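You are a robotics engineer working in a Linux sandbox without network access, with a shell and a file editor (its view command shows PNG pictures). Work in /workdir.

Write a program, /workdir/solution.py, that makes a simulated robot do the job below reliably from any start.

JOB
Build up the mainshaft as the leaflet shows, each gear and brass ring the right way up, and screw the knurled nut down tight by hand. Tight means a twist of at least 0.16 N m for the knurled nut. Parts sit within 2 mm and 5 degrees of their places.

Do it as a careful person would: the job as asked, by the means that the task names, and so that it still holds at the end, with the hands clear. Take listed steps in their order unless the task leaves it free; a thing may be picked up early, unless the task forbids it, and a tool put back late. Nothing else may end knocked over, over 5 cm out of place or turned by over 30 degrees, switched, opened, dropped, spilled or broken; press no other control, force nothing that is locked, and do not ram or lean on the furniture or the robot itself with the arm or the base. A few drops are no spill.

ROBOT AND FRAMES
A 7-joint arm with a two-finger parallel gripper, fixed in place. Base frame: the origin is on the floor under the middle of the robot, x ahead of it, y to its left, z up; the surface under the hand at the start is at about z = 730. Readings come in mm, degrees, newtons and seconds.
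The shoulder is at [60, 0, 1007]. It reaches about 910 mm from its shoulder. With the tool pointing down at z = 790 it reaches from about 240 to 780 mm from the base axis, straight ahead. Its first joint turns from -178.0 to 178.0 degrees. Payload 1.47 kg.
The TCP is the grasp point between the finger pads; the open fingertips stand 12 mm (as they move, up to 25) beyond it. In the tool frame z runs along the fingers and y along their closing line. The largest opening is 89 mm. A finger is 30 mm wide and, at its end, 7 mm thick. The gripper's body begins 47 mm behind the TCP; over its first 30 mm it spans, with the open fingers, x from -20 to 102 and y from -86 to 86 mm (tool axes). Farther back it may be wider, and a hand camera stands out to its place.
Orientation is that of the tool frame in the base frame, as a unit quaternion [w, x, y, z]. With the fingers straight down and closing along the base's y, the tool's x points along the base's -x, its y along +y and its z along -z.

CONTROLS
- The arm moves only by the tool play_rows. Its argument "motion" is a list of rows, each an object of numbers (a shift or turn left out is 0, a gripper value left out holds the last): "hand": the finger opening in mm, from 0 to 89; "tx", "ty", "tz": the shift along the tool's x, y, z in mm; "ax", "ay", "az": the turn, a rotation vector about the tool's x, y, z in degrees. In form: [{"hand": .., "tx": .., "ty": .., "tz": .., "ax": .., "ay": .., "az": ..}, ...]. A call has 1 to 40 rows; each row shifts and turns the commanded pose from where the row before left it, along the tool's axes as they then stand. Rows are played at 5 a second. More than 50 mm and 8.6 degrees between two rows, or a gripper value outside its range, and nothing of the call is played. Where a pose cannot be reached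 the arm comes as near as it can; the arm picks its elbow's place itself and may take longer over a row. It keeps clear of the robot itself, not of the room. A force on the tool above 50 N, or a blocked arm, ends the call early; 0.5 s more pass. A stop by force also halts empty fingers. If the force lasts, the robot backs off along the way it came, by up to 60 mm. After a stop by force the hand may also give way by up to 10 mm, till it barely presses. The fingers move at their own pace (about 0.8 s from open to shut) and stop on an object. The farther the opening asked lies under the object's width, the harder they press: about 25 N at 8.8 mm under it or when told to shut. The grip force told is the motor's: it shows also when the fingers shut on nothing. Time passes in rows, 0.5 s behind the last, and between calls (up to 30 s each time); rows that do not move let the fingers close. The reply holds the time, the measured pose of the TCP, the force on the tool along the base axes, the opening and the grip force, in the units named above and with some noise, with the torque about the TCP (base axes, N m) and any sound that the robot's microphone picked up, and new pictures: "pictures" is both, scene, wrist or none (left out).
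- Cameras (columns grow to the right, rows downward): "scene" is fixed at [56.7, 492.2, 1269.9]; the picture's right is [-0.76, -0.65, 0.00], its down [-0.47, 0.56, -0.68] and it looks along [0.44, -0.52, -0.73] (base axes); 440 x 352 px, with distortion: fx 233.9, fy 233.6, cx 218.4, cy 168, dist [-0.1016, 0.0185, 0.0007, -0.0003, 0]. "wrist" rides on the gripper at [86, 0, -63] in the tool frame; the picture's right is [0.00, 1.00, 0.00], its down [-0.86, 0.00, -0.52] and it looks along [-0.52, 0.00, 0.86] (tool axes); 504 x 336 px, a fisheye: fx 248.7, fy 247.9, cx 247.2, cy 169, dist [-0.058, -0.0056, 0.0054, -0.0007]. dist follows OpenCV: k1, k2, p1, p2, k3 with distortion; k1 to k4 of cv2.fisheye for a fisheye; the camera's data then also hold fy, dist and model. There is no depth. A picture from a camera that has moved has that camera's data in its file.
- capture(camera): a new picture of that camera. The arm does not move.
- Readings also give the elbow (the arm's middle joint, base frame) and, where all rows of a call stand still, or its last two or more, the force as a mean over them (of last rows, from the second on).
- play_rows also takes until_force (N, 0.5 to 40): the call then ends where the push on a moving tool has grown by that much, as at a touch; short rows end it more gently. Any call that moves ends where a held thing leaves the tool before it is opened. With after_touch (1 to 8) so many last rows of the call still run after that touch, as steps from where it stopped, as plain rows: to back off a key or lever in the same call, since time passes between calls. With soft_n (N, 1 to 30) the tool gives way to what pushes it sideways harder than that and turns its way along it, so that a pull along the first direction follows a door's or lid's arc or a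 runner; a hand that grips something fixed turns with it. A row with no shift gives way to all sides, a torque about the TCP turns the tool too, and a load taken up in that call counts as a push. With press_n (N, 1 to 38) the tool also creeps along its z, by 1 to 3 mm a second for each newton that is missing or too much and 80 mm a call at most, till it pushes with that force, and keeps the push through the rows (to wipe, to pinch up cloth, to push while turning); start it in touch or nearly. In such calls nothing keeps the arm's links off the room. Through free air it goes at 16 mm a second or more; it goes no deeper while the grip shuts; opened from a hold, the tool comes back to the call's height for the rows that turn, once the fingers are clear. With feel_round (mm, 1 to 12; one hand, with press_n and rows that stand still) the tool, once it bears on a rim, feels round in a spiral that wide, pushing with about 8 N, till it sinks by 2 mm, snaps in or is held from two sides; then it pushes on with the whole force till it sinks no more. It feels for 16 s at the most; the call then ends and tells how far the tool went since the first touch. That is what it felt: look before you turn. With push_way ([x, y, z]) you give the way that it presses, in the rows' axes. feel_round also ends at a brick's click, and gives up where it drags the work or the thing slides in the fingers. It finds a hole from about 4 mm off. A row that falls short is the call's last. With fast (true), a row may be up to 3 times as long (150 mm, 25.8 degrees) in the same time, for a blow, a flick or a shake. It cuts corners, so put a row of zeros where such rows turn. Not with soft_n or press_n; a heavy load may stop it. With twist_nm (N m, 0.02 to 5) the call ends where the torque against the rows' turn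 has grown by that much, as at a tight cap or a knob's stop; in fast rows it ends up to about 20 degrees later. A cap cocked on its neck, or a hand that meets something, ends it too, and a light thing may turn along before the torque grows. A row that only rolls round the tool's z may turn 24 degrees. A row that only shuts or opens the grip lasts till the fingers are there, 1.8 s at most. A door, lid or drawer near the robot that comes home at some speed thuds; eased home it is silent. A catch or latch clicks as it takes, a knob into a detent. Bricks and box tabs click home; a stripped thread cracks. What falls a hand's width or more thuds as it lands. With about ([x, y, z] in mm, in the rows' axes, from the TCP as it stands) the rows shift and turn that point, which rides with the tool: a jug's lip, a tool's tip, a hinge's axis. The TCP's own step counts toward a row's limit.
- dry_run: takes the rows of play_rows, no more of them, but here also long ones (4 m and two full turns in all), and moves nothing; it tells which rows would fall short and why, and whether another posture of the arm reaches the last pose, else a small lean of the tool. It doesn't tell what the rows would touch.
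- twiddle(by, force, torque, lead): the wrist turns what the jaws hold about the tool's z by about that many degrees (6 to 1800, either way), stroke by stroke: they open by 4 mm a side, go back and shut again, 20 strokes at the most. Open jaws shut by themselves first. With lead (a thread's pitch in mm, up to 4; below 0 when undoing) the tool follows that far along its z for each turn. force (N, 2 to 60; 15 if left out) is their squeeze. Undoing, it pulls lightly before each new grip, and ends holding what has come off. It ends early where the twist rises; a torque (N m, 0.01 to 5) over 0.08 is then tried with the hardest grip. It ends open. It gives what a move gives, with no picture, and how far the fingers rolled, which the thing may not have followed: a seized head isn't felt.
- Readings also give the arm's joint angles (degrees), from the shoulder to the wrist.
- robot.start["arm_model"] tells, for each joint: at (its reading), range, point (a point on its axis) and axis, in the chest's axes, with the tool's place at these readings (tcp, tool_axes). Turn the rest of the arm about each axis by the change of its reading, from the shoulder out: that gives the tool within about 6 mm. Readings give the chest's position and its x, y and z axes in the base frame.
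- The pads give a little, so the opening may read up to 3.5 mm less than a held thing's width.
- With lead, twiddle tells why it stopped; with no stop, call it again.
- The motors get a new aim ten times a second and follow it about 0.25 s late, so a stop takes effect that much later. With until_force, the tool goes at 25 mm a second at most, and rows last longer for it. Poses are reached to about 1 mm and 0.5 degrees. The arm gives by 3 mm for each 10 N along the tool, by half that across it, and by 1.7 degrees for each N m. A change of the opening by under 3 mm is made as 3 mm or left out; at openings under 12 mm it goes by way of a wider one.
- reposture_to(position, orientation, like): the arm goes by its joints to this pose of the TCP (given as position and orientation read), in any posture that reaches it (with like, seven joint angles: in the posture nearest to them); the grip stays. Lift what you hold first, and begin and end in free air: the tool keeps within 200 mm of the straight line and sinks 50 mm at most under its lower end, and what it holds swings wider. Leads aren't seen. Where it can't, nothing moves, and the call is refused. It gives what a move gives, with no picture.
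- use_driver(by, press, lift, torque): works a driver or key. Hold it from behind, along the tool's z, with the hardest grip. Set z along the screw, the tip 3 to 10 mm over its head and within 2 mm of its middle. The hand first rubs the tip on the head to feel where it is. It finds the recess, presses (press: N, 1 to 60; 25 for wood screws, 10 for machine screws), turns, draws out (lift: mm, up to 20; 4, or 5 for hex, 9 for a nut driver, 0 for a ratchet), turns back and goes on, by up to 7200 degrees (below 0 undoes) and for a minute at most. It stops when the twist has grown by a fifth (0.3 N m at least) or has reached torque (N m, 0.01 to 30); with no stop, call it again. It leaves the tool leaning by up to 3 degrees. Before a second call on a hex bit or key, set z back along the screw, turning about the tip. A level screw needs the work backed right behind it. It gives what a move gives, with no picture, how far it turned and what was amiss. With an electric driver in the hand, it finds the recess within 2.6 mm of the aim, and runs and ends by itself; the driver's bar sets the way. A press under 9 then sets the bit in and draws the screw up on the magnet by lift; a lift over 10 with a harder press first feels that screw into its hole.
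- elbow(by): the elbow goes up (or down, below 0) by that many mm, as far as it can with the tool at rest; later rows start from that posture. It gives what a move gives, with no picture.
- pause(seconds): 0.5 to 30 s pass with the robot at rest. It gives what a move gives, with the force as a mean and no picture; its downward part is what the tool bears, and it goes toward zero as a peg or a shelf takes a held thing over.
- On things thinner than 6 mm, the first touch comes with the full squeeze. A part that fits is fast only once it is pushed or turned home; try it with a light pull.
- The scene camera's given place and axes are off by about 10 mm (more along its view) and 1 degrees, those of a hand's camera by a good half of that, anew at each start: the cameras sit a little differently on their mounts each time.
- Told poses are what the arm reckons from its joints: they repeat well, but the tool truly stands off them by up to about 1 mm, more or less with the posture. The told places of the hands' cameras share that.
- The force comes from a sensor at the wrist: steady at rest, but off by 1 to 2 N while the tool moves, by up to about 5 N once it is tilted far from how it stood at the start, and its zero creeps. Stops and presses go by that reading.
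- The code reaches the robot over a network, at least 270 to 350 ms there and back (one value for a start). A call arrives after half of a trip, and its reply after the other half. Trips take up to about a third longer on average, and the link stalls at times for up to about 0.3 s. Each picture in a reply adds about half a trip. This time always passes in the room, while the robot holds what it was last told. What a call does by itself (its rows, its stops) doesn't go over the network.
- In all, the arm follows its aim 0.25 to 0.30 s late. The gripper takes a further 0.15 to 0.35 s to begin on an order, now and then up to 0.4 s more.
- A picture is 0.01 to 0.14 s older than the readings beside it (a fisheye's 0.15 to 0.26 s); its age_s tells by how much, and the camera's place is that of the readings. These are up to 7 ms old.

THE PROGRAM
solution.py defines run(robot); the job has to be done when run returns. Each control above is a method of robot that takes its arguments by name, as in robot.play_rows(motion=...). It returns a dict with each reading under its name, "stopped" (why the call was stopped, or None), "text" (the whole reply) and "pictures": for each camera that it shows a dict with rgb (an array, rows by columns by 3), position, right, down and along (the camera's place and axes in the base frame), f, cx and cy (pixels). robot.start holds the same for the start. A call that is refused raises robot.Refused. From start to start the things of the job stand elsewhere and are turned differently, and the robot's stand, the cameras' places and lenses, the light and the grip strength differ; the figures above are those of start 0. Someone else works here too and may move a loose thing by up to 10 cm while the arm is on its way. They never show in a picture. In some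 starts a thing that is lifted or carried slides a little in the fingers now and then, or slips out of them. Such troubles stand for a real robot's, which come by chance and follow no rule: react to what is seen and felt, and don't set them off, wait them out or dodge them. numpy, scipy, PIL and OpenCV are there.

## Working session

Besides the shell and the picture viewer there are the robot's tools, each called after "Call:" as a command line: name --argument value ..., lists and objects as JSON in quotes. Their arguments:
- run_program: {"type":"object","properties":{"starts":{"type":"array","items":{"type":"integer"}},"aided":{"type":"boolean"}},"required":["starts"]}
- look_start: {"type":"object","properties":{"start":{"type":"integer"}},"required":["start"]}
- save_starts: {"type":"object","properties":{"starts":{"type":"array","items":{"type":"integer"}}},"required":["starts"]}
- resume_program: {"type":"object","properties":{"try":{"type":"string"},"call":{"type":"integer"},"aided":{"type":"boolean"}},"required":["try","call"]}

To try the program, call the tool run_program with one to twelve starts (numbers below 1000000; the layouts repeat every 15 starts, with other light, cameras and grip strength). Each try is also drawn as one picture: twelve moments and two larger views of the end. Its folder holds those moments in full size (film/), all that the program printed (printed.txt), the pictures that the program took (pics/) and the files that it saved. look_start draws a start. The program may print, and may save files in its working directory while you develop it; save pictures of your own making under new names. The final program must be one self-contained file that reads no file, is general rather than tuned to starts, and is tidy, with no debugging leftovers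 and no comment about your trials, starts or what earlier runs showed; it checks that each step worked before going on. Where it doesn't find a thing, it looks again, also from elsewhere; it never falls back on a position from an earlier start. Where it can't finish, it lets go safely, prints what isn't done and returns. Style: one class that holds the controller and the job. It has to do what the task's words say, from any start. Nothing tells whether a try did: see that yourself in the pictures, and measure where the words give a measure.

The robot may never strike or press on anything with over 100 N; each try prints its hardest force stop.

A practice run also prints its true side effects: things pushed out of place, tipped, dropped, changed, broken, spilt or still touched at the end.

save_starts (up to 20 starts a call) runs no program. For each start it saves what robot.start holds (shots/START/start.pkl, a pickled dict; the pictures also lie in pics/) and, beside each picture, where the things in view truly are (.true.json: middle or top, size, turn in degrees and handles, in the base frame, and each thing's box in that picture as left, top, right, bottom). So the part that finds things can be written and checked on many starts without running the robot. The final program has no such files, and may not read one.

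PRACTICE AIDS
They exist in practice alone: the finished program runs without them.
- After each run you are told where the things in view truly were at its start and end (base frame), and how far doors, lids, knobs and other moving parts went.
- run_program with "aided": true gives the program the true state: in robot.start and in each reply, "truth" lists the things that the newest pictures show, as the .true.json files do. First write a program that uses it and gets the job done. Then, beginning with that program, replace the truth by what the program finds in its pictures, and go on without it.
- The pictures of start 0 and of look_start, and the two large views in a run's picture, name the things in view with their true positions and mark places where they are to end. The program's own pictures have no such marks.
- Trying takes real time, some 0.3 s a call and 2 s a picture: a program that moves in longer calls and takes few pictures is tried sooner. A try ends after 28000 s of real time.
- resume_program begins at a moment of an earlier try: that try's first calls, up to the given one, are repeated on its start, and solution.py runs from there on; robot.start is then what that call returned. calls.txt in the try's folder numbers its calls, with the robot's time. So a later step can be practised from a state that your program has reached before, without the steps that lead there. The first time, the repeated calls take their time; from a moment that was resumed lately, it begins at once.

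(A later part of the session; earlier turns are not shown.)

```bash
cd /workdir; cat src/c_cam.py src/d_see.py
```

```text
# ---------------------------------------------------------------- pictures

def sample(image, pixels):
    """Bilinear samples of an image at an array of pixels of any shape."""
    flat = pixels.reshape(-1, 2).astype(np.float32)
    grid = np.concatenate([flat, np.zeros((-len(flat) % 1024, 2), np.float32)]).reshape(-1, 1024, 2)
    values = cv2.remap(image, grid, None, cv2.INTER_LINEAR)
    return values.reshape(-1, *image.shape[2:])[:len(flat)].reshape(pixels.shape[:-1] + image.shape[2:])


def make_view(picture, position, frame, opening):
    """A picture with its camera as told, and its edges as a field of doubled directions."""
    rgb = cv2.GaussianBlur(picture["rgb"].astype(np.float32), (0, 0), 0.7)
    dx, dy = (cv2.Sobel(np.log(rgb + 25), cv2.CV_32F, *order) / 8 for order in ((1, 0), (0, 1)))
    size = np.sqrt((dx * dx + dy * dy).sum(2, keepdims=True)) + 1e-6
    edges = np.dstack([(dx * dx - dy * dy).sum(2), 2 * (dx * dy).sum(2)]) / size / (size + 0.15)
    eye, axes = np.array(picture["position"], float), unit([picture[k] for k in ("right", "down", "along")])
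    return Record(rgb=rgb, edges=edges, eye=eye, axes=axes, told=(frame.T @ (eye - position), axes @ frame),
                  focal=np.array([picture["f"], picture["fy"]]), middle=np.array([picture["cx"], picture["cy"]]),
                  dist=picture["dist"], fisheye=picture["model"] == "fisheye",
                  position=position, frame=frame, opening=opening)


def mounted(view, mount):
    """Puts a wrist picture's camera where its mount (place and axes in the tool frame) has it."""
    view.eye, view.axes = view.position + view.frame @ mount[0], mount[1] @ view.frame.T
    return view


def finger_edges(view):
    """Points on the fingers' outlines, their pixels, and the outward directions in the picture."""
    lines = (((12, 0, 0.9), (-12, 0, 0.9), (0, 0, 1), 10), ((-15, 0, -4), (-15, 0, -26), (-1, -1, 0), 10),
             ((15.15, 6.9, -2), (15.15, 6.9, -10), (0, 1, 0), 6), ((15.15, 3, 0), (15.15, 5.5, 0), (1, 0, 1), 3),
             ((7.1, 12, -9), (7.1, 13, -9), (1, 0, 1), 2), ((7.1, 13.9, -11), (7.1, 13.9, -17), (0, 1, 0), 4))
    origin = [0.5, view.opening / 2, fingertip(view.opening) - 2.6]
    table = np.concatenate([np.stack([np.linspace(a, b, n) + origin,
                                      np.tile(unit(np.subtract(b, a)), (n, 1)), np.tile(unit(out), (n, 1))], 1)
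                            for a, b, out, n in lines])
    points, along, out = (np.r_[table, table * [1, -1, 1]] @ view.frame.T).transpose(1, 0, 2)
    points = points + view.position
    pixels = project(view, points)
    normals = unit(project(view, points + 0.3 * along) - pixels)[:, ::-1] * [1, -1]
    sides = np.sign(((project(view, points + 0.3 * out) - pixels) * normals).sum(1, keepdims=True))
    return points, pixels, normals * sides


def find_mount(views):
    """The wrist camera's true mount, from the outlines of the dark fingers at several openings."""
    place = np.mean([view.told[0] for view in views], 0)
    axes = Rotation.from_matrix([view.told[1] for view in views]).mean().as_matrix()
    greys = [view.rgb.mean(2) for view in views]

    def mount(change):
        return place + change[:3], axes @ turn(change[3:], np.linalg.norm(change[3:]))

    shifts, contrast = np.mgrid[-19.5:20:1.5, -19.5:20:1.5, -19.5:20:1.5].reshape(3, -1).T, 0
    for view, grey in zip(views, greys):
        points, _, normals = finger_edges(mounted(view, (place, axes)))
        pixels = project(view, points - (shifts @ view.frame.T)[:, None])
        outside, inside = sample(grey, pixels + 2 * normals), sample(grey, pixels - 2 * normals)
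        contrast = contrast + np.clip((outside - inside) / (outside + inside + 20), -0.4, 0.4).mean(1)
    change = np.r_[shifts[contrast.argmax()], 0, 0, 0]
    for reach in (4, 3, 2, 1.5):
        steps, found = np.arange(-reach - 0.5, reach + 0.51, 0.5), []
        for view, grey in zip(views, greys):
            points, pixels, normals = finger_edges(mounted(view, mount(change)))
            line = sample(grey, pixels[:, None] + normals[:, None] * steps[:, None])
            rise = np.where(line[:, :-2] < 0.5 * line[:, 2:] + 60, line[:, 2:] - line[:, :-2], 0)
            peak = np.clip((rise * np.exp(-0.5 * (steps[1:-1] / reach) ** 2)).argmax(1), 1, rise.shape[1] - 2)
            a, b, c = (rise[np.arange(len(rise)), peak + k] for k in (-1, 0, 1))
            off = steps[peak + 1] + 0.5 * np.clip(0.5 * (a - c) / np.minimum(a - 2 * b + c, -1e-3), -1, 1)
            found.append((points, pixels + normals * off[:, None], normals * np.clip((b - 8) / 15, 0, 1)[:, None]))

        def misfit(trial):
            return np.concatenate([((project(mounted(view, mount(trial)), points) - pixels) * normals).sum(1)
                                   for view, (points, pixels, normals) in zip(views, found)] + [trial[3:] * 0.2])

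        change = least_squares(misfit, change, loss="cauchy", f_scale=0.3).x
    return mount(change)


def cover(view, points, margin):
    """Mask of the picture's part that is hidden by the hull of some points."""
    mask, ahead = np.zeros(view.rgb.shape[:2], np.uint8), points[(points - view.eye) @ view.axes[2] > 0]
    if len(ahead):
        hull = cv2.convexHull(np.clip(project(view, ahead), -2000, 2000).astype(np.int32))
        cv2.polylines(cv2.fillConvexPoly(mask, hull, 1), [hull], True, 1, 2 * margin)
    return mask > 0


def open_sight(view):
    """Mask of what a picture shows of the room: not the fingers, nor the fisheye's black corners."""
    rows, columns = np.indices(view.rgb.shape[:2])
    mask = (np.minimum(rows, rows[::-1]) > 1) & (np.minimum(columns, columns[:, ::-1]) > 1)
    if view.fisheye:
        mask &= np.hypot(columns - view.middle[0], rows - view.middle[1]) < 0.97 * view.focal[0]
        finger = [(x, y, z) for x in (-15, 15) for y, z in ((0, 1), (7, 1), (0, -45), (7, -45))]
        finger += [(x, 14, z) for x in (-7, 7) for z in (-9, -45)]
        link = [(x, y, z) for x in (-15, 15) for y, z in ((0, -30), (16, -27), (0, -65), (45, -58))]
        for piece in (finger, link):
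            for side in (-1, 1):
                local = (np.array(piece) + [0, view.opening / 2, fingertip(view.opening)]) * [1, side, 1]
                mask &= ~cover(view, view.position + local @ view.frame.T, 3)
    return mask


# ---------------------------------------------------------------- colours

# Ranges of log(red/green), log(green/blue) and log(brightness), each counted from the bench's green.
COLOURS = {
    "bench": ((-0.035, 0.035), (-0.04, 0.04), (-0.55, 0.6)),
    "wood": ((0.26, 0.35), (0.14, 0.27), (-0.45, 0.6)),
    "copper": ((0.43, 1.3), (0.17, 0.9), (-2.0, 0.6)),
    "brass": ((0.25, 0.52), (0.42, 1.8), (-1.4, 0.9)),
    "bright": ((0.09, 0.18), (-0.14, -0.02), (-0.55, 1.2)),
    "steel": ((0.07, 0.22), (-0.15, 0.03), (-1.8, 0.3)),
    "dark": ((-0.06, 0.22), (-0.25, 0.02), (-3.0, -0.6)),
    "yellow": ((0.23, 0.34), (0.45, 1.8), (-0.4, 0.9)),
    "red": ((0.42, 1.5), (-0.16, 0.05), (-1.0, 0.6)),
    "orange": ((0.5, 1.3), (0.15, 1.0), (-0.3, 0.9)),
    "blue": ((-0.8, -0.08), (-0.8, -0.2), (-1.2, 0.6)),
}
LAYERS = ["cosine", "sine", "sight", "ground", *COLOURS]


def log_colour(rgb):
    logs = np.log(rgb + 6)
    return np.stack([logs[..., 0] - logs[..., 1], logs[..., 1] - logs[..., 2], logs.mean(-1)], -1)


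def bench_colour(view):
    """The bench's green as this camera shows it: the commonest greenish colour in the picture."""
    colours = log_colour(view.rgb[open_sight(view)])
    colours = colours[colours[:, 2] > 3.6]
    counts = np.histogram2d(*colours[:, :2].T, bins=60, range=((-0.4, 0.2), (-0.2, 0.4)))[0]
    a, b = np.mgrid[-0.395:0.2:0.01, -0.195:0.4:0.01]
    counts = ndimage.gaussian_filter(counts, 1.5) * np.exp(-((a + 0.12) / 0.09) ** 2 - ((b - 0.12) / 0.12) ** 2)
    peak = a.flat[counts.argmax()], b.flat[counts.argmax()]
    return np.median(colours[np.linalg.norm(colours[:, :2] - peak, axis=1) < 0.04], 0)


def paint(view, green, hidden=False):
    """Gives a view its layers: edges, and how much each pixel looks like each colour rather than bare ground."""
    colours, like = (log_colour(view.rgb) - green).astype(np.float32), {}
    for name, ranges in COLOURS.items():
        low, high = np.array(ranges, np.float32).T
        like[name] = 1 / (1 + (((colours - np.clip(colours, low, high)) / [0.04, 0.05, 0.15]) ** 2).sum(2))
    share = np.clip(colours[..., 0], 0, 0.3)
    border = ((colours[..., 0] - share) / 0.05) ** 2 + ((colours[..., 1] - 0.65 * share) / 0.06) ** 2
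    border += (np.minimum(colours[..., 2] + 0.5, 0) / 0.2) ** 2
    ground = np.maximum.reduce([like["bench"], like["wood"], 1 / (1 + border)])
    glare = np.clip((view.rgb.max(2) - 235) / 15, 0, 1) * (1 - ground)
    layers = [view.edges[..., 0], view.edges[..., 1], np.ones_like(ground), np.maximum(ground, like["blue"]),
              like["bench"], like["wood"]]
    layers += [np.maximum(like[name], 0.6 * glare) - 0.7 * ground for name in LAYERS[6:]]
    view.layers = (np.array(layers) * (open_sight(view) & ~np.asarray(hidden)) * 10000).astype(np.int16)
    return view


def read_layers(view, points, layers):
    """Values of a view's layers at base-frame points; `layers` holds a layer's number for each point."""
    rows, columns = view.layers.shape[1:]
    pixels = np.clip(project(view, points), 0, [columns - 1, rows - 1])
    pixels[..., 1] += rows * np.asarray(layers)
    return sample(view.layers.reshape(-1, columns), pixels) / 10000


def plan_view(views, centre, reach, height, layer, step=2.0):
    """A map of one layer on a level, each cell taken mostly from the pictures that look straight down on it."""
    offsets = np.mgrid[-reach:reach:step, -reach:reach:step].transpose(1, 2, 0)
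    cells = np.dstack([offsets + centre[:2], np.full(offsets.shape[:2], float(height))])
    total, weights = 0, 1e-9
    for view in views:
        sight = read_layers(view, cells, LAYERS.index("sight"))
        weight = (sight > 0.99) * np.maximum(unit(view.eye - cells)[..., 2], 0) ** 12
        total, weights = total + weight * read_layers(view, cells, LAYERS.index(layer)), weights + weight
    return cells, total / weights, weights


# ---------------------------------------------------------------- the parts' shapes

def make_kind(name, width, section, sided=False):
    """A turned part. `section` goes round its cross-section: radius, height, how crisp that
    edge shows, and the colour of the face that follows."""
    corners = np.array([corner[:2] for corner in section], float)
    height = round(corners[:, 1].max() * 2) / 2
    corners[:, 1] -= height / 2
    raster = np.zeros((4 * int(height) + 64, 160), np.uint8)
    cv2.fillPoly(raster, [np.round(corners * 4 + [0, len(raster) / 2]).astype(np.int32)], 1)
    edges = [(r, z, corner[2] * math.sqrt(r)) for (r, z), corner in zip(corners, section) if corner[2]]
    faces = []
    for a, b, corner in zip(corners, np.roll(corners, -1, 0), section):
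        count = min(int(np.linalg.norm(b - a) / 5) + 1, 4)
        for r, z in a + (b - a) * (np.arange(count)[:, None] + 0.5) / count if corner[3] else ():
            boost = 3 if sided and name != "ring" and corner[3] != "steel" else 1
            faces.append((r, z, *(boost * r / count * (b - a)[::-1] * [1, -1]), LAYERS.index(corner[3])))
    bore = corners[:, 0].min()
    air = [(width / 2 + 3.5, -height / 2), (width / 2 + 3.5, height / 2)] + [(bore - 5, 0)] * int(bore > 15)
    wall = corners[corners[:, 0] == corners[:, 0].max()]
    return Record(name=name, width=width, height=height, bore=bore, sided=sided, wall=wall,
                  edges=np.array(edges), faces=np.array(faces), air=np.array(air),
                  core=cv2.erode(raster, np.ones((3, 3))), hull=cv2.dilate(raster, np.ones((13, 13))))


def gear(name, width, mark):
    """A gear, cone up, with a coloured ring on either side."""
    return make_kind(name, width, [
        (11.6, 0, 1, "steel"), (13.6, 0, 0.7, mark), (18.3, 0, 1, "steel"), (width / 2 - 1, 0, 0.2, "steel"),
        (width / 2 - 1, 11, 0.2, "steel"), (20, 11, 0, None), (19.7, 13.7, 0.8, mark), (16.5, 13.6, 0.7, "steel"),
        (15.4, 18.8, 0.5, "steel"), (11.5, 18.8, 1, None)], sided=True)


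def washer(name, width, bore, height, colour, side, rim=0.7):
    outer = width / 2 - (0.2 if rim > 0.6 else 0.8)
    return make_kind(name, width, [(bore, 0.1, 1, colour), (outer, 0.1, rim, side),
                                   (outer, height - 0.1, rim, colour), (bore, height - 0.1, 1, None)])


KINDS = {kind.name: kind for kind in (
    washer("sleeve", 23, 8.7, 19, "copper", "copper"),
    washer("hub", 39, 8.7, 10, "bright", None, rim=0.6),
    washer("spacer", 32, 9.0, 8, "dark", "dark"),
    washer("nut", 31.4, 5.7, 13, "brass", "brass", rim=0.6),
    gear("white gear", 58, "bright"), gear("yellow gear", 54, "yellow"),
    gear("red gear", 49, "red"), gear("blue gear", 44.6, "blue"),
    make_kind("ring", 44, [(16.1, 0.3, 1, "brass"), (21.5, 0.3, 0.6, "brass"), (21.5, 2.4, 0.5, "brass"),
                           (19.3, 2.5, 0, "brass"), (19.0, 5.3, 0.6, "brass"), (16.0, 5.3, 1, "brass")], sided=True),
    make_kind("collar", 52, [(19.9, 0.2, 1, "dark"), (25.6, 0.2, 1, "dark"), (25.6, 15.8, 1, "dark"),
                             (19.9, 15.8, 1, "dark")]),
    make_kind("bearing", 42, [(9, 0, 1, "bright"), (12, 0, 1, "orange"), (17.5, 0, 1, "bright"), (20.7, 0, 0.4, None),
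                              (20.7, 13, 0.5, "bright"), (17.5, 13, 1, "orange"), (12, 13, 1, "bright"),
                              (9, 13, 1, None)]),
)}
ON_POSTS = ("ring", "spacer")


def crosses(raster, points, eye, both_ways=False):
    """Whether the lines of sight from points in a part's frame run through the part."""
    steps = np.arange(-50 if both_ways else 0.9, 50, 1.2)
    line = points[:, None] + unit(eye - points)[:, None] * steps[:, None]
    rows = np.clip(line[..., 2] * 4 + len(raster) / 2 + 0.5, 0, len(raster) - 1).astype(int)
    return raster[rows, np.minimum(np.hypot(line[..., 0], line[..., 1]) * 4 + 0.5, 159).astype(int)].any(1)


def circles(table, count):
    """Points round the circles in a table's rows (radius, height, ...), their outward directions and their rows."""
    angles = (np.arange(count) + 0.37 * np.arange(len(table))[:, None]).ravel() * 2 * math.pi / count
    outward, rows = np.c_[np.cos(angles), np.sin(angles), 0 * angles], np.repeat(table, count, 0)
    return outward * rows[:, :1] + UP * rows[:, 1:2], outward, rows


def probes(kind, centre, axis, view, count):
    """What a view should show of a part in this pose: points (from its centre), their layers and weights."""
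    frame = frame_about(axis)
    eye = (view.eye - centre) @ frame
    edges = kind.edges
    if kind.name in ON_POSTS and abs(centre[2] - kind.height / 2 - BOARD - POST) < 4 and abs(axis[2]) > 0.98:
        edges = np.r_[edges, [(kind.bore - 2, np.sign(axis[2]) * (3.2 - kind.height / 2), math.sqrt(kind.bore))]]
    points, outward, rows = circles(edges, count)
    seen = ~crosses(kind.core, points, eye)
    points, along, weight = points[seen], np.cross(UP, outward[seen]), rows[seen, 2]
    span = np.ptp(kind.wall[:, 1]) * np.hypot(*unit(eye)[:2])
    if span > 6:
        facing, off = math.atan2(eye[1], eye[0]), math.acos(min(kind.wall[0, 0] / np.hypot(*eye[:2]), 1))
        flanks = np.array([(r * math.cos(facing + s * off), r * math.sin(facing + s * off), z)
                           for s in (-1, 1) for r, z in np.linspace(kind.wall[0], kind.wall[-1], 8)[1:-1]])
        points, along = np.r_[points, flanks], np.r_[along, np.tile(UP, (12, 1))]
        weight = np.r_[weight, np.full(12, span * count / 170)]
    x, y = unit(project(view, centre + (points + 0.3 * along) @ frame.T) - project(view, centre + points @ frame.T)).T
    weight = weight / weight.sum()
    spots, outward, rows = circles(kind.faces, count // 2)
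    area = ((outward * rows[:, 2:3] + UP * rows[:, 3:4]) * unit(eye - spots)).sum(1)
    seen = (area > 0) & ~crosses(kind.core, spots, eye)
    air = circles(kind.air, count // 2)[0]
    air = air[~crosses(kind.hull, air, eye, both_ways=True)]
    return Record(points=np.r_[points, points, spots[seen], air] @ frame.T,
                  layers=np.r_[[0] * len(points), [1] * len(points), rows[seen, 4], [3] * len(air)],
                  weights=np.r_[weight * (y * y - x * x), weight * -2 * x * y, 0.5 * area[seen] / area[seen].sum(),
                                np.full(len(air), 0.25 / max(len(air), 1))])


def agreement(kind, centre, axis, views, shifts, tilts=None, count=32):
    """How well the views show a part that is shifted and tilted (rotation vectors) from a pose; about 1 at best."""
    total, sight = np.zeros(len(shifts)), 0
    for view in views:
        probe = probes(kind, centre, axis, view, count)
        points = probe.points if tilts is None else probe.points @ Rotation.from_rotvec(-tilts).as_matrix()
        sharpness = 1 / np.linalg.norm(view.eye - centre)
        shown = read_layers(view, centre + probe.points, 2) @ np.abs(probe.weights) / np.abs(probe.weights).sum()
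        total += sharpness * read_layers(view, centre + shifts[:, None] + points, probe.layers) @ probe.weights
        sight += sharpness * max(shown, 0.6)
    return total / sight


def refine(kind, centre, axis, views, spread, rounds=7, count=32):
    """The pose near a given one that the views show best. `spread`: sideways (mm), upward (mm), tilt (degrees)."""
    chance = np.random.default_rng(0)
    scatter = np.diag(np.array([spread[0], spread[0], spread[1], *np.radians([spread[2]] * 2)]) ** 2)
    for _ in range(rounds):
        trials = chance.multivariate_normal(np.zeros(5), scatter, 40, check_valid="ignore")
        trials = np.r_[trials, -trials]
        tilts = trials[:, 3:] @ frame_about(axis)[:, :2].T
        best = np.argsort(-agreement(kind, centre, axis, views, trials[:, :3], tilts, count))[:12]
        centre = centre + trials[best, :3].mean(0)
        axis = Rotation.from_rotvec(tilts[best].mean(0)).apply(axis)
        scatter = 0.7 * trials[best].T @ trials[best] / len(best) + 0.3 * scatter
    score = agreement(kind, centre, axis, views, np.zeros((1, 3)), count=count)[0]
    return Record(kind=kind, centre=centre, axis=axis, score=score)


# ---------------------------------------------------------------- finding things

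def find_slabs(views, centre, reach, layer, top, areas, step=2.0):
    """The rectangles of one colour whose area lies in a range, the nearest to `centre` first."""
    cells, values, _ = plan_view(views, centre, reach, top, layer, step)
    labels, count = ndimage.label(ndimage.binary_opening(values > 0.4, iterations=2))
    found = []
    for label in range(1, count + 1):
        middle, size, angle = cv2.minAreaRect(cells[labels == label][:, :2].astype(np.float32))
        area = size[0] * size[1]
        if areas[0] < area < areas[1] and (labels == label).sum() * step ** 2 > 0.5 * area and min(size) > 0.55 * max(size):
            found.append(slab([*middle, (top + TABLE) / 2], turn(UP, angle), np.r_[size, top - TABLE] / 2))
    return sorted(found, key=lambda box: np.linalg.norm(box.centre[:2] - centre[:2]))


def support(slabs, points):
    """The height of the bench, or of the board on it, under points."""
    heights = np.full(points.shape[:-1], TABLE)
    for box in slabs:
        over = (np.abs((points - box.centre) @ box.frame)[..., :2] < box.half[:2]).all(-1)
        heights[over] = TABLE + 2 * box.half[2]
    return heights


def resting(kind, spot, axis, slabs):
    """The centre of a part that rests over a spot with its axis a given way."""
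    points = circles(kind.edges, 36)[0] @ frame_about(axis).T
    return np.r_[spot[:2], (support(slabs, points + spot) - points[:, 2]).max()]


def likely_poses(kind, spot, slabs):
    """The ways a part can lie at a spot: flat, on a post, tipped over a board's edge, or on its side."""
    rim = circles(np.array([[kind.width / 2 + 3, 0]]), 24)[0]
    heights = support(slabs, spot + rim)
    axes = [UP]
    if np.ptp(heights) > 0:
        downhill = unit(-(heights - heights.mean()) @ rim)
        axes += [unit(UP + math.tan(math.radians(tilt)) * downhill) for tilt in (14, 27)]
    if kind.name == "sleeve":
        axes += [turn(UP, heading)[0] for heading in range(0, 180, 30)]
    poses = [(resting(kind, spot, side * axis, slabs), side * axis) for axis in axes for side in (1, -1)[:1 + kind.sided]]
    if kind.name in ON_POSTS:
        poses += [(centre + POST * UP, axis) for centre, axis in poses[:1 + kind.sided]]
    return poses


def odd_poses(kind, spot, slabs):
    """The ways a part that has fallen can lie at a spot: leaning on something, or on top of another part."""
    poses = []
    for side in (1, -1)[:1 + kind.sided]:
        axes = [side * turn(UP, heading) @ turn([1, 0, 0], tilt) @ UP for tilt in (20, 42) for heading in range(0, 360, 45)]
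        poses += [(resting(kind, spot, axis, slabs), axis) for axis in axes]
        poses += [(resting(kind, spot, side * UP, slabs) + lift * UP, side * UP) for lift in (10, 19)]
    return poses


def find_bench_ends(views, boards):
    """Walls at the two ends of the bench, as obstacles: the room may end there."""
    middle, along = (boards[0].centre + boards[1].centre) / 2, unit((boards[1].centre - boards[0].centre) * [1, 1, 0])
    cells, green, _ = plan_view(views, middle, 900, TABLE, "bench", 6)
    labels = ndimage.label(ndimage.binary_opening(green > 0.4, iterations=2))[0]
    top, walls = cells[labels == np.bincount(labels.ravel(), labels.ravel() > 0).argmax()], []
    for way, board in zip((-along, along), boards):
        end = max(((top - middle) @ way).max(), (board.centre - middle) @ way + 2 * board.half.max())
        walls.append(slab(middle + (end + 500) * way, np.c_[way, np.cross(UP, way), UP], [500, 2000, 2000]))
    return walls


def find_spots(views, centre, reach, shaft):
    """Places and radii of the part-sized things on the bench, and the cells that bigger things cover."""
    cells, ground, weights = plan_view(views, centre, reach, TABLE + 16, "ground")
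    bare = ground > 0.55
    labels, _ = ndimage.label(ndimage.binary_opening(bare, iterations=2))
    wide = np.isin(labels, np.flatnonzero(np.bincount(labels.ravel())[1:] > 600) + 1)
    if not wide.any():
        return [], np.zeros((0, 3))
    hull = cv2.convexHull(np.argwhere(wide)[:, ::-1].astype(np.int32))
    things = (cv2.fillConvexPoly(np.zeros(bare.shape, np.uint8), hull, 1) > 0) & ~bare & (weights > 1e-3)
    things &= np.linalg.norm((cells - shaft)[..., :2], axis=-1) > 26
    holes, _ = ndimage.label(~ndimage.binary_closing(things))
    depth = 2 * ndimage.distance_transform_edt((np.bincount(holes.ravel())[holes] < 400) | (holes == 0))
    big = ndimage.binary_dilation(depth >= 45, np.ones((3, 3)), 40, mask=depth > 8)
    depth = ndimage.gaussian_filter(depth, 1) * ~ndimage.binary_dilation(big, iterations=6)
    spots = []
    peaks = np.argwhere((depth == ndimage.maximum_filter(depth, 5)) & (depth > 5.5))
    for row, column in sorted(peaks.tolist(), key=lambda peak: -depth[tuple(peak)]):
        if all(np.linalg.norm(cells[row, column] - spot) > size + 6 for spot, size in spots):
            spots.append((cells[row, column], depth[row, column] + 2))
    return spots, cells[big]


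def realign(board, view):
    """Shifts a board so that its edges fit a close view, near the point under the camera."""
    along = np.linspace(-1, 1, 60)
    rim = np.concatenate([np.c_[along, 0 * along + 1], np.c_[0 * along + 1, along]])
    rim, outward = np.r_[rim, -rim], np.repeat([(0, 1), (1, 0), (0, -1), (-1, 0)], 60, 0) @ board.frame[:, :2].T
    rim = board.centre + board.half[2] * UP + rim * board.half[:2] @ board.frame[:, :2].T
    near = np.linalg.norm((rim - view.eye)[:, :2], axis=1) < 75
    if near.sum() > 8:
        shifts = np.mgrid[-6:6.1:0.5, -6:6.1:0.5, 0:1].reshape(3, -1).T
        inside, outside = (read_layers(view, rim[near] + gap * outward[near] + shifts[:, None], LAYERS.index("wood"))
                           for gap in (-1.5, 1.5))
        board.centre = board.centre + shifts[((inside - outside).mean(1) - 0.004 * (shifts ** 2).sum(1)).argmax()]


def views_of(views, spot, count):
    """The nearest few views that show a spot and its surroundings."""
    rim = spot + circles(np.array([[18.0, 0]]), 12)[0]
    showing = [view for view in views if read_layers(view, rim, 2).mean() > 0.8]
    return sorted(showing, key=lambda view: np.linalg.norm(view.eye - spot))[:count]


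def shortlist(guesses, views):
    """Guesses (kind, centre, axis), each shifted to where it suits the views, with their scores; the best first."""
    shifts, ranked = np.mgrid[-6:7:2.0, -6:7:2.0, 0:1].reshape(3, -1).T, []
    for kind, centre, axis in guesses:
        scores = agreement(kind, centre, axis, views, shifts, count=20)
        ranked.append((scores.max(), kind, centre + shifts[scores.argmax()], axis))
    return sorted(ranked, key=lambda guess: -guess[0])


def recognise(views, spot, size, slabs, wanted):
    """The kinds of part that a thing at a spot may be, each with its pose, the likeliest first.
    The wanted kind may have fallen, so it is also tried in odd poses."""
    kinds, fits = [kind for kind in KINDS.values() if abs(size - kind.width / 2) < 11], []
    usual = shortlist([(kind, *pose) for kind in kinds for pose in likely_poses(kind, spot, slabs)], views)
    odd = shortlist([(kind, *pose) for kind in kinds if kind is wanted for pose in odd_poses(kind, spot, slabs)], views)
    spread = (1.5, 1.5, 5) if len(views) > 1 else (1.5, 0.7, 5)
    for guesses, share, doubt in ((usual[:4], 0.7, 0), (odd[:2], 0.95, 0.08)):
        for score, *guess in guesses:
            if score > share * usual[0][0]:
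                fits.append(refine(*guess, views, spread, rounds=5, count=24))
                fits[-1].score -= doubt
    return sorted(fits, key=lambda fit: -fit.score)


def settle(part, views, slabs):
    """A loose part's pose from close views: level unless it clearly leans, and at rest on what is under it."""
    kind, fits = part.kind, []
    odd = [guess[2:] for guess in shortlist([(kind, *pose) for pose in odd_poses(kind, part.centre, slabs)], views)[:2]]
    for centre, axis in [(part.centre, side * part.axis) for side in (1, -1)[:1 + kind.sided]] + odd:
        fit = refine(kind, centre, axis, views, (1, 1.5, 4), rounds=9)
        level = refine(kind, fit.centre, UP * np.sign(fit.axis[2]), views, (0.7, 0.7, 0), rounds=5)
        rim = support(slabs, fit.centre + circles(np.array([[kind.width / 2 + 3, 0]]), 24)[0])
        fits.append(level if abs(fit.axis[2]) > math.cos(math.radians(6 if np.ptp(rim) else 9)) else fit)
    fit = max(fits, key=lambda fit: fit.score)
    centre = resting(kind, fit.centre, fit.axis, slabs)
    if kind.name in ON_POSTS and abs(fit.centre[2] - centre[2] - POST) < 3.5:
        centre += POST * UP
    if abs(fit.centre[2] - centre[2]) < (4 if abs(fit.axis[2]) == 1 else 2):
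        fit.centre = centre
    return fit


def threaded(kind, up, views, shaft, seat):
    """The pose in which the views best show a part on the shaft, anywhere from its seat up and leaning or not."""
    slack = min(kind.bore - SHAFT_RADIUS, 6)
    places = np.mgrid[-1:1.1:0.5, -1:1.1:0.5, 0:1].reshape(3, -1).T * slack if slack > 2 else np.zeros((1, 3))
    shifts = (places[:, None] + np.arange(0, SHAFT_TOP + 5 - seat, 1.5)[:, None] * UP).reshape(-1, 3)
    centre, rough = shaft + (seat + kind.height / 2) * UP, []
    for axis in [up] + [turn(UP, heading) @ turn([1, 0, 0], 16) @ up for heading in range(0, 360, 60)]:
        scores = agreement(kind, centre, axis, views, shifts, count=16)
        rough.append((scores.max(), centre + shifts[scores.argmax()], axis))
    rough.sort(key=lambda guess: -guess[0])
    return max((refine(kind, *guess[1:], views, (1.2, 1.2, 5)) for guess in rough[:3]), key=lambda fit: fit.score)


SHAFT_END = make_kind("shaft", 17, [(0.1, 0, 0, None), (8.5, 0, 0, None), (8.5, 25, 0.5, None), (7, 27, 0.4, None),
                                      (6, 27, 0.4, None), (6, 39.7, 1, "steel"), (0.1, 40, 0, None)])
```

```bash
cd /workdir; cat src/e_move.py; sed -n 1,300p src/f_job.py
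```

```text
    # ------------------------------------------------------------ moving

    def note(self, reply):
        """Takes over the readings of a reply; returns why the call was stopped, or None."""
        w, x, y, z = reply["orientation"]
        self.reply = reply
        self.position = np.array(reply["position"], float)
        self.frame = Rotation.from_quat([x, y, z, w]).as_matrix()
        self.opening = reply["grip_width"]
        self.aim, self.aim_readings = self.position, 1
        return reply.get("stopped")

    def play(self, poses, rest=0, opening=None, pictures="none", **options):
        """Goes through tool poses and rests for some rows; returns why it was stopped, or None.
        The tool scatters about the commanded place, so that place is kept as a running mean."""
        rows, position, frame, readings = [], self.aim, self.frame, self.aim_readings
        for next_position, next_frame in poses:
            twist = Rotation.from_matrix(frame.T @ next_frame).as_rotvec(degrees=True)
            rows.append(dict(zip(ROW, np.r_[frame.T @ (next_position - position), twist].tolist())))
            position, frame = next_position, next_frame
        rows += [{"tx": 0.0} for _ in range(rest)]
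        if opening is not None:
            rows[len(poses) > 3]["hand"] = float(opening)
        for first in range(0, len(rows), 40):
            shown = pictures if first + 40 >= len(rows) else "none"
            if self.note(self.robot.play_rows(motion=rows[first:first + 40], pictures=shown, **options)):
                return self.reply["stopped"]
        if "press_n" not in options and np.linalg.norm(self.position - position) < 2:
            self.aim_readings = min(readings + bool(poses), 4)
            self.aim = position + (self.position - position) * bool(poses) / self.aim_readings
        return None

    def move_to(self, position, step=20.0, **options):
        """Moves the tool in a straight line, without turning it."""
        return self.play(straight((self.aim, self.frame), (position, self.frame), step), **options)

    def shift(self, way, step=20.0, **options):
        return self.move_to(self.position + way, step, **options)

    def roll(self, degrees, pivot=np.zeros(3), **options):
        """Turns the tool about its own axis, or about a parallel one through a point of the tool."""
        frames = [self.frame @ turn(UP, angle) for angle in np.linspace(0, degrees, int(abs(degrees) / 8) + 2)[1:]]
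        return self.play([(self.aim + (self.frame - frame) @ pivot, frame) for frame in frames], 2, **options)

    def rise(self):
        """Goes straight up till the hand is above the shaft."""
        self.shift(max(SHAFT_TOP + 60 - self.position[2], 5) * UP, 20)

    def set_hand(self, opening, **options):
        self.play([], rest=2, opening=opening, **options)

    def swing(self, start, end, first, last):
        """Poses on the way between two postures on which all joints turn evenly."""
        (first,), first_room = solve_arm(self.arm, start[0][None], start[1][None], first)
        (last,), last_room = solve_arm(self.arm, end[0][None], end[1][None], last)
        joints = np.linspace(first, last, 200)
        positions, frames = arm_pose(self.arm, joints)[:2]
        turns = Rotation.from_matrix(frames[1:] @ frames[:-1].transpose(0, 2, 1)).magnitude()
        effort = np.maximum(np.linalg.norm(np.diff(positions, axis=0), axis=1) / 38, np.degrees(turns) / 7)
        marks = np.flatnonzero(np.diff(np.floor(np.cumsum(effort)))) + 1
        return [(positions[k], frames[k]) for k in marks] + [end], joints[np.r_[marks, 199]], min(first_room, last_room) > -60

    def route(self, position, frame, joints):
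        """The lowest way to a pose that keeps the hand, what it holds and the forearm off all things."""
        now, balls, solids = np.array(self.reply["joint angles"], float), self.outline(), self.obstacles()
        best = None
        for height in (0, 840, 880, 920, 960, 1000, 1050, 1100):
            start = np.r_[self.position[:2], max(self.position[2], height)], self.frame
            end = np.r_[position[:2], max(position[2], height)], frame
            middle, postures, reached = self.swing(start, end, now, joints)
            gap = min(clearance(solids, *map(np.array, zip(*middle)), balls).min(),
                      arm_gap(self.arm, postures, solids).min() + 10)
            if best is None or reached and gap > best[0]:
                up = straight((self.position, self.frame), start, 35) if height > self.position[2] else []
                best = gap, up + middle + (straight(end, (position, frame), 25) if height > position[2] else [])
            if reached and gap > 14:
                break
        return best[1]

    def travel(self, position, frame, joints, opening=None, **options):
        """Goes through free air to a pose, changing the opening on the way; tells whether it got there.
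        If it meets something, it backs off and gives the pose up."""
        if abs(self.reply["joint angles"][2]) > 25:
            self.note(self.robot.elbow(by=150))
        for _ in range(3):
            start, poses = (self.position, self.frame), self.route(position, frame, joints)
            if opening is None or abs(opening - self.opening) < 2:
                stopped = self.play(poses, 2, **options)
            else:
                stopped = self.play(poses, max(3, 10 - len(poses)), opening, **options)
            if self.held is not None and not self.still_holding():
                break
            if stopped:
                reached = np.argmin([np.linalg.norm(pose[0] - self.position) for pose in poses])
                back = ([start] + poses)[max(reached - 3, 0)]
                self.play(straight((self.aim, self.frame), back, 20), 2)
                break
            twist = Rotation.from_matrix(frame @ self.frame.T).magnitude()
            if np.linalg.norm(position - self.position) < 4 and twist < math.radians(2.5):
                return True
            self.rise()
        return False

    def postures(self, positions, frames):
        """Joint angles for tool poses, and the room that each leaves the arm: to its limits and to all things."""
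        joints, room = solve_arm(self.arm, positions, frames)
        return joints, np.minimum(room, arm_gap(self.arm, joints, self.obstacles()))

    def best_pose(self, positions, frames, merit=0.0, least_gap=15.0):
        """Of some tool poses, the one that is clear of all things, easy for the arm and near at hand; or None."""
        joints, room = self.postures(positions, frames)
        gap = clearance(self.obstacles(), positions, frames, self.outline())
        effort = np.abs(joints - self.reply["joint angles"]).max(1)
        score = np.where((room > 4) & (gap > least_gap), merit + np.minimum(room, 25) - effort / 20, -np.inf)
        k = score.argmax()
        return (positions[k], frames[k], joints[k]) if np.isfinite(score[k]) else None


# ---------------------------------------------------------------- the job

FIRST_SEAT, NUT_PITCH, TIGHT = 774.0, 1.75, 0.16
RING, SLEEVE, NUT = KINDS["ring"], KINDS["sleeve"], KINDS["nut"]
ROW = ("tx", "ty", "tz", "ax", "ay", "az")

# The leaflet: the part, its side (1: cone or collar up, -1: down, 0: either), the height of its seat,
# how far above the seat it meets what centres it, and how high on it the fingers end.
LEAFLET = [Record(kind=KINDS[name], side=side, seat=seat, gate=gate, grip=grip,
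                  leans=(0,) if name == "nut" else (35, 39) if seat + grip < 835 else (0, 12, 24, 35))
           for name, side, seat, gate, grip in (
    ("sleeve", 0, 774.0, 0, 5.0), ("white gear", 1, 774.0, 19, 1.8), ("ring", 1, 787.5, 5.5, -3.0),
    ("hub", 0, 793.0, 0, 1.8), ("collar", 0, 790.0, 13, 1.5), ("ring", -1, 803.0, 5.5, -1.5),
    ("sleeve", 0, 803.0, 0, 8.0), ("yellow gear", -1, 803.0, 19, 8.0), ("spacer", 0, 822.0, 0, 1.2),
    ("sleeve", 0, 830.0, 0, 8.0), ("red gear", 1, 830.0, 19, 1.8), ("ring", 1, 843.5, 5.5, -3.0),
    ("hub", 0, 849.0, 0, 1.8), ("collar", 0, 846.0, 13, 1.5), ("ring", -1, 859.0, 5.5, -1.5),
    ("sleeve", 0, 859.0, 0, 8.0), ("blue gear", -1, 859.0, 19, 8.5), ("bearing", 0, 878.0, 0, 1.8),
    ("nut", 0, 891.0, 0, 3.5))]

SLEEVE_ENDWISE = Record(name="sleeve", width=SLEEVE.height, height=SLEEVE.width)


class MainshaftBuilder:
    """Finds the parts, threads them on the shaft in the leaflet's order and screws the nut down."""

    def __init__(self, robot):
        self.robot = robot
        self.note(robot.start)
        self.arm = read_arm(robot.start)
        self.mount = self.green = self.plate = self.shaft = self.held = self.anchor = None
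        self.boards, self.walls, self.posts, self.things = [], [], [], []
        self.ruled_out, self.missed, self.done = [], [], []
        self.leaflet, self.twist = np.zeros((0, 3)), 0.0
#MOVE
    def outline(self):
        """Balls that outline the hand and what it holds."""
        balls = hand_points(self.opening)
        return balls if self.held is None else np.r_[balls, [(*self.held.centre, self.held.kind.width / 2)]]

    def obstacles(self, skip=None, shaft=True):
        if self.plate is None:
            return [slab([0, 0, TABLE], np.eye(3), [2000, 2000, 190])]
        solids = [slab(box.centre, box.frame, box.half + [1.5, 1.5, 0]) for box in self.boards + [self.plate]]
        solids += self.walls + self.posts + [drum(cell * [1, 1, 0] + TABLE * UP, UP, 20, 280) for cell in self.leaflet]
        solids += [drum(thing.centre - thing.axis * (thing.kind.height / 2 + 1), thing.axis,
                        thing.kind.width / 2 + 1.5, thing.kind.height + 2)
                   for thing in self.things if thing is not skip and thing.score > 0.63]
        if shaft:
            top = self.stack_top()
            if skip is not None and self.on_shaft(skip.centre):
                top = min(top, skip.centre[2]) - 25
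            solids += [drum(self.shaft + low * UP, UP, size, high - low) for size, low, high in (
                (9, TABLE, SHAFT_TOP), (24, TABLE, min(top, FIRST_SEAT)), (31, FIRST_SEAT, top)) if high > low]
        return solids

    def stack_top(self):
        return max([FIRST_SEAT] + [step.seat + step.kind.height for step in self.done])

    def on_shaft(self, point):
        return np.linalg.norm((point - self.shaft)[:2]) < 16 and point[2] > FIRST_SEAT

    # ------------------------------------------------------------ looking

    def photo(self):
        """The wrist picture of the last reply, or a new one."""
        if "wrist" not in (self.reply.get("pictures") or {}):
            self.play([], rest=2, pictures="wrist")
        view = make_view(self.reply["pictures"]["wrist"], self.position, self.frame, self.opening)
        return view if self.mount is None else mounted(view, self.mount)

    def painted(self, view):
        """A view for finding loose parts: what the shaft hides is left out."""
        top = self.stack_top()
        pieces = ([(12, top), (12, SHAFT_TOP + 3)], [(31, PLATE), (31, top)])
        return paint(view, self.green, np.any([cover(view, self.shaft + circles(np.array(piece), 12)[0], 1)
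                                               for piece in pieces], 0))

    def look(self, spot, height, opening=89):
        """A picture from as nearly straight above a spot as the arm can manage, or None."""
        inward = unit((SHOULDER - spot) * [1, 1, 0])
        options = [(spot + height * UP + back * height * inward, hand_frame(yaw, lean), -40 * abs(back) - abs(lean + 25) / 5)
                   for back in (0, 0.25, 0.5, -0.25) for lean in (-35, -25, -15) for yaw in range(0, 360, 15)]
        eyes, frames, merit = map(np.array, zip(*options))
        rays = np.einsum("nij,ni->nj", frames, unit(spot - eyes))
        merit -= 100 * (np.abs(np.degrees(np.arctan2(-rays[:, 0], rays[:, 2])) - 26) > 16)
        pose = self.best_pose(eyes - frames @ CAMERA, frames, merit)
        return self.photo() if pose is not None and self.travel(*pose, opening=opening, pictures="wrist") else None

    def find_stand(self):
        """Finds the shaft's blue plate and the two boards, first where the start's pictures suggest."""
        aims = []
        for picture in self.robot.start["pictures"].values():
            view = make_view(picture, self.position, self.frame, self.opening)
            aims += [box.centre for box in find_slabs([paint(view, bench_colour(view))], SHOULDER, 850, "blue",
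                                                      PLATE, (8000, 32000), 3.0)]
        aims += [SHOULDER + turn(UP, heading) @ [330, 0, 0] for heading in (0, 50, 100, 150, -50, -100, -150)]
        for aim in aims:
            for _ in range(2):
                aim = np.r_[(SHOULDER + unit((aim - SHOULDER) * [1, 1, 0]) * min(radius(aim), 480))[:2], TABLE]
                frame = hand_frame(bearing(aim) + 180, -25)
                pose = self.best_pose((aim + 490 * UP - frame @ CAMERA)[None], frame[None])
                if pose is None:
                    break
                self.travel(*pose, opening=89)
                view = self.photo()
                self.green = bench_colour(view)
                paint(view, self.green)
                plates = find_slabs([view], aim, 450, "blue", PLATE, (12000, 26000))
                if not plates:
                    break
                aim = plates[0].centre
                if self.map_bench([view], aim):
                    return view
        raise RuntimeError("the mainshaft's stand and the two boards were not found")

    def map_bench(self, views, centre):
        """Takes the plate, the boards and the leaflet from some views; tells whether they are there."""
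        plates = find_slabs(views, centre, 150, "blue", PLATE, (12000, 26000))
        boards = find_slabs(views, centre, 520, "wood", BOARD, (45000, 110000))[:2]
        if not plates or len(boards) < 2:
            return False
        self.plate, self.boards, self.walls = plates[0], boards, find_bench_ends(views, boards)
        self.shaft = self.plate.centre * [1, 1, 0]
        covered = find_spots(views, centre, 520, self.shaft)[1]
        self.leaflet = np.unique(np.round(covered / 8), axis=0) * 8
        if len(covered):
            nearest = np.linalg.norm(self.leaflet[:, None] - self.leaflet[None], axis=2)
            self.leaflet = self.leaflet[(nearest < 13).sum(1) >= 8]
            kept = []
            for cell in sorted(self.leaflet, key=lambda cell: np.linalg.norm(cell[:2] - self.shaft[:2])):
                if all(np.linalg.norm(cell - other) > 36 for other in kept):
                    kept.append(cell)
            self.leaflet = np.array(kept).reshape(-1, 3)
        return True

    def sweep(self, height, offsets):
        """Pictures from above and around each board, with the fingers at changing openings."""
        across = unit((self.boards[1].centre - self.boards[0].centre) * [1, 1, 0])
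        middle, views = (self.boards[0].centre + self.boards[1].centre) / 2, []
        away = np.cross(across, UP) * np.sign(np.cross(across, UP) @ (middle - SHOULDER))
        for number, (sideways, back) in enumerate(offsets):
            spot = middle + sideways * across + back * away
            spot += unit((spot - SHOULDER) * [1, 1, 0]) * (np.clip(radius(spot), 330, 720) - radius(spot))
            views.append(self.look(spot, height, (89, 62, 36, 14)[number % 4] if self.mount is None else 89))
        return [view for view in views if view is not None]

    def survey(self):
        """Finds the stand, measures how the wrist camera sits, and lists the parts."""
        views = [self.find_stand()]
        views += self.sweep(325, [(u, -90) for u in (-360, -140, 140, 360)] + [(u, 130) for u in (360, 140, -140, -360)])
        self.mount = find_mount(views)
        views = [self.painted(mounted(view, self.mount)) for view in views[1:]]
        self.map_bench(views, self.shaft)
        self.take_stock(views, self.shaft, 560)
        gears = [thing for thing in self.things if thing.kind is KINDS["white gear"]]
        self.anchor = max(gears, key=lambda thing: thing.score).centre if gears else self.shaft

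    def take_stock(self, views, centre, reach):
        """Replaces the list of loose things within reach of a place by what the views show there."""
        def shown(spot):
            return views_of(views, spot, 3) if np.linalg.norm((spot - centre)[:2]) < reach else []

        spots = [(thing.centre, thing.kind.width / 2) for thing in self.things if thing.score > 0.75]
        known, self.things = len(spots), [thing for thing in self.things if not shown(thing.centre)]
        for number, (spot, size) in enumerate(spots + find_spots(views, centre, reach + 50, self.shaft)[0]):
            taken = any(np.linalg.norm((spot - thing.centre)[:2]) < thing.kind.width / 2 for thing in self.things)
            if shown(spot) and not taken and np.linalg.norm(self.leaflet - spot, axis=1).min(initial=99) > 30:
                fits = recognise(shown(spot), spot, size, self.boards + [self.plate], LEAFLET[len(self.done)].kind)
                if fits and fits[0].score > (0.75 if number < known else 0.45):
                    self.things.append(Record(**vars(fits[0]), fits=fits))

    def shaft_views(self, height):
        """Pictures of the shaft at a height, from two sides that are a quarter turn apart."""
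        views = []
        for sides in ((-20, 0, 20, 160, 180, 200), (-110, -90, -70, 70, 90, 110)):
            leans = np.repeat((30, 15, 0), len(sides))
            frames = np.array([hand_frame(bearing(self.shaft) + side, lean) for side, lean in zip(sides * 3, leans)])
            back = (SHAFT_TOP - height) * (0.5 - leans[:, None] / 200) * np.cross(frames[:, :, 1], UP)
            pose = self.best_pose(self.shaft + (SHAFT_TOP + 45) * UP - frames @ [12, 0, 20] - back, frames,
                                  leans / 2 - np.abs((np.array(sides * 3) + 45) % 90 - 45) / 4)
            if pose is not None and self.travel(*pose, opening=89, pictures="wrist"):
                views.append(self.photo())
        if not views:
            raise RuntimeError("the arm could not get to the shaft")
        return views

    def find_shaft(self):
        """Measures where the shaft's end stands."""
        views = [paint(view, self.green) for view in self.shaft_views(SHAFT_TOP)]
        end = self.shaft + (SHAFT_TOP - SHAFT_END.height / 2) * UP
        shifts = np.mgrid[-9:9.1:1.0, -9:9.1:1.0, 0:1].reshape(3, -1).T
        end += shifts[agreement(SHAFT_END, end, UP, views, shifts).argmax()]
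        fit = refine(SHAFT_END, end, UP, views, (1, 1, 0), rounds=9)
        if fit.score < 0.35:
            raise RuntimeError("the shaft's end was not found")
        self.shaft = fit.centre * [1, 1, 0]

    def felt_shaft(self, point):
        """Corrects the shaft's place by a point on it that was found by touch."""
        off = (point - self.shaft) * [1, 1, 0]
        self.shaft = self.shaft + off * np.interp(np.linalg.norm(off), (1.5, 4), (0.35, 0.85))

    def find_threaded(self, step):
        """The pose on the shaft in which pictures best show the step's part."""
        bare = np.array([(SHAFT_RADIUS, min(step.seat + step.kind.height + 6, SHAFT_TOP)), (SHAFT_RADIUS, SHAFT_TOP)])
        views = [paint(view, self.green, cover(view, self.shaft + circles(bare, 12)[0], 1))
                 for view in self.shaft_views(step.seat)]
        return threaded(step.kind, UP * (step.side or 1), views, self.shaft, step.seat)

    # ------------------------------------------------------------ picking up

    def candidate(self, step, any_side=False):
        """The loose thing that is likeliest to be the step's part."""
        ranked = []
        for thing in self.things:
            score = max([fit.score for fit in thing.fits if fit.kind is step.kind], default=0)
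            if score > 0.45 and not any(kind is step.kind and side in (0, 0 if any_side else step.side)
                                        and np.linalg.norm(spot - thing.centre) < 15 for spot, kind, side in self.ruled_out):
                likely = thing.kind is step.kind and score > 0.75
                fallen = np.linalg.norm((thing.centre - self.shaft)[:2]) < 90
                ranked.append((np.linalg.norm(thing.centre - self.anchor) * (not fallen) if likely else 5000 - score, thing))
        return min(ranked, key=lambda entry: entry[0])[1] if ranked else None

    def plan_grip(self, part, kind, up, leans, corners, setbacks=(0,), yaws=range(0, 360, 10)):
        """The best way to take a part across its rim: the hand at one of some leans from the axis `up`,
        the fingers' lowest corners at one of some heights on it, and set back from the usual place or not."""
        away, options = UP if abs(up[2]) < 0.6 else up, []
        outward = (part.centre - self.shaft) * [1, 1, 0]
        if np.linalg.norm(outward) < kind.width / 2 + 45 and not self.on_shaft(part.centre):
            away = unit(away + unit(outward))
        for lean, setback, corner, yaw in itertools.product(leans, setbacks, corners, yaws):
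            behind = np.interp(abs(lean), (0, 12, 30, 39, 60), (15, 5, 2.5, 2.2, -2)) + setback
            if kind is RING or corner + behind * math.tan(math.radians(abs(lean))) < kind.height - 2.5:
                frame, side = frame_about(up) @ hand_frame(yaw, lean), math.copysign(1, lean)
                low = part.centre + up * (corner - kind.height / 2) + side * behind * np.cross(up, frame[:, 1])
                options.append((low - frame @ [15 * side, 0, fingertip(kind.width)], frame,
                                -abs(lean - leans[0]) / 3 - 5 * (corner - corners[0]) - 30 * abs(frame[2, 1])))
        if not options:
            return None
        positions, frames, merit = map(np.array, zip(*options))
        for missed in self.missed:
            merit -= 30 * (np.einsum("nij,ij->n", frames, missed) > 2.7)
        solids, shallow = self.obstacles(skip=part), kind is RING and corners[0] > 0
        for opening in (kind.width + 16, kind.width + 7)[shallow:]:
            gap = clearance(solids, positions, frames, hand_points(kind.width))
            for lift in (0, 12, 30):
                good = gap > 0.6
                if good.any():
                    lifted = clearance(solids, positions[good] + lift * away, frames[good], hand_points(opening))
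                    gap[good] = np.minimum(gap[good], lifted)
            good = gap > 0.6
            if good.any():
                room = self.postures(positions[good], frames[good])[1]
                worth = merit[good] + 4 * np.minimum(gap[good], 1.5) + np.where(room > 4, np.minimum(room, 25), -np.inf)
                hover = self.best_pose(positions[good] + 45 * away, frames[good], worth, 6)
                if hover is not None:
                    return Record(kind=kind, hover=hover, away=away, up=up, opening=opening, shallow=shallow)
        return None

    def choose_grip(self, part, step):
        """A grip with which a part can go on the shaft; failing that, one with which it can be laid handier."""
        kind, wanted = part.kind, part.axis * (step.side or np.sign(part.axis[2] + 1e-9))

        def heights(lowest):
            return [(min(lowest, -1.5), -1.5), (1.2, 2.2)] if kind is RING else [lowest + np.array([0, 1.2, 2.4, 4])]

        if abs(wanted[2]) < 0.6:
            ways = [(kind, up, (-55, -50, -45, 40), corners, (5, 9, 12))
                    for up in (wanted, -wanted)[:2 - kind.sided] for corners in heights(1.2)]
            if kind is SLEEVE:
                across = wanted @ frame_about(UP)
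                yaw = math.degrees(math.atan2(across[0], -across[1]))
                ways.append((SLEEVE_ENDWISE, UP, (0, 30, -30, 40), (2, 6, 10), (0, 5, 10), (yaw, yaw + 180)))
        elif wanted[2] < 0:
            ways = [(kind, -wanted, (-58, -54, -50), corners) for corners in heights(0.8)]
        else:
            ways = [(kind, wanted, step.leans, corners) for corners in heights(step.grip)]
        if abs(wanted[2]) >= 0.6:
            ways += [(kind, wanted * np.sign(wanted[2]), (0, 15, -15, 30, -30, 40, -45), corners, setbacks)
                     for setbacks in ((0,), (5, 10))[:2 - (kind is RING)] for corners in heights(1.2)]
        return next(filter(None, (self.plan_grip(part, *way) for way in ways)), None)

    def approach(self, step, spot, any_side):
        """Looks closely at a thing and, if it is the step's part, hovers over it. Returns the part and its grip."""
        top = self.look(spot, 155)
        if top is None:
            self.ruled_out.append((spot, step.kind, 0))
            return None
        views = [self.painted(top)]
        for board in self.boards:
            realign(board, top)
        self.take_stock(views, spot, 105)
        near = [thing for thing in self.things if np.linalg.norm(thing.centre - spot) < 14]
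        if not near or near[0].kind is not step.kind or near[0].score < 0.75:
            self.ruled_out += [(thing.centre, step.kind, 0) for thing in near]
            return None
        part = near[0]
        if step.side and abs(part.axis[2]) > 0.6:
```

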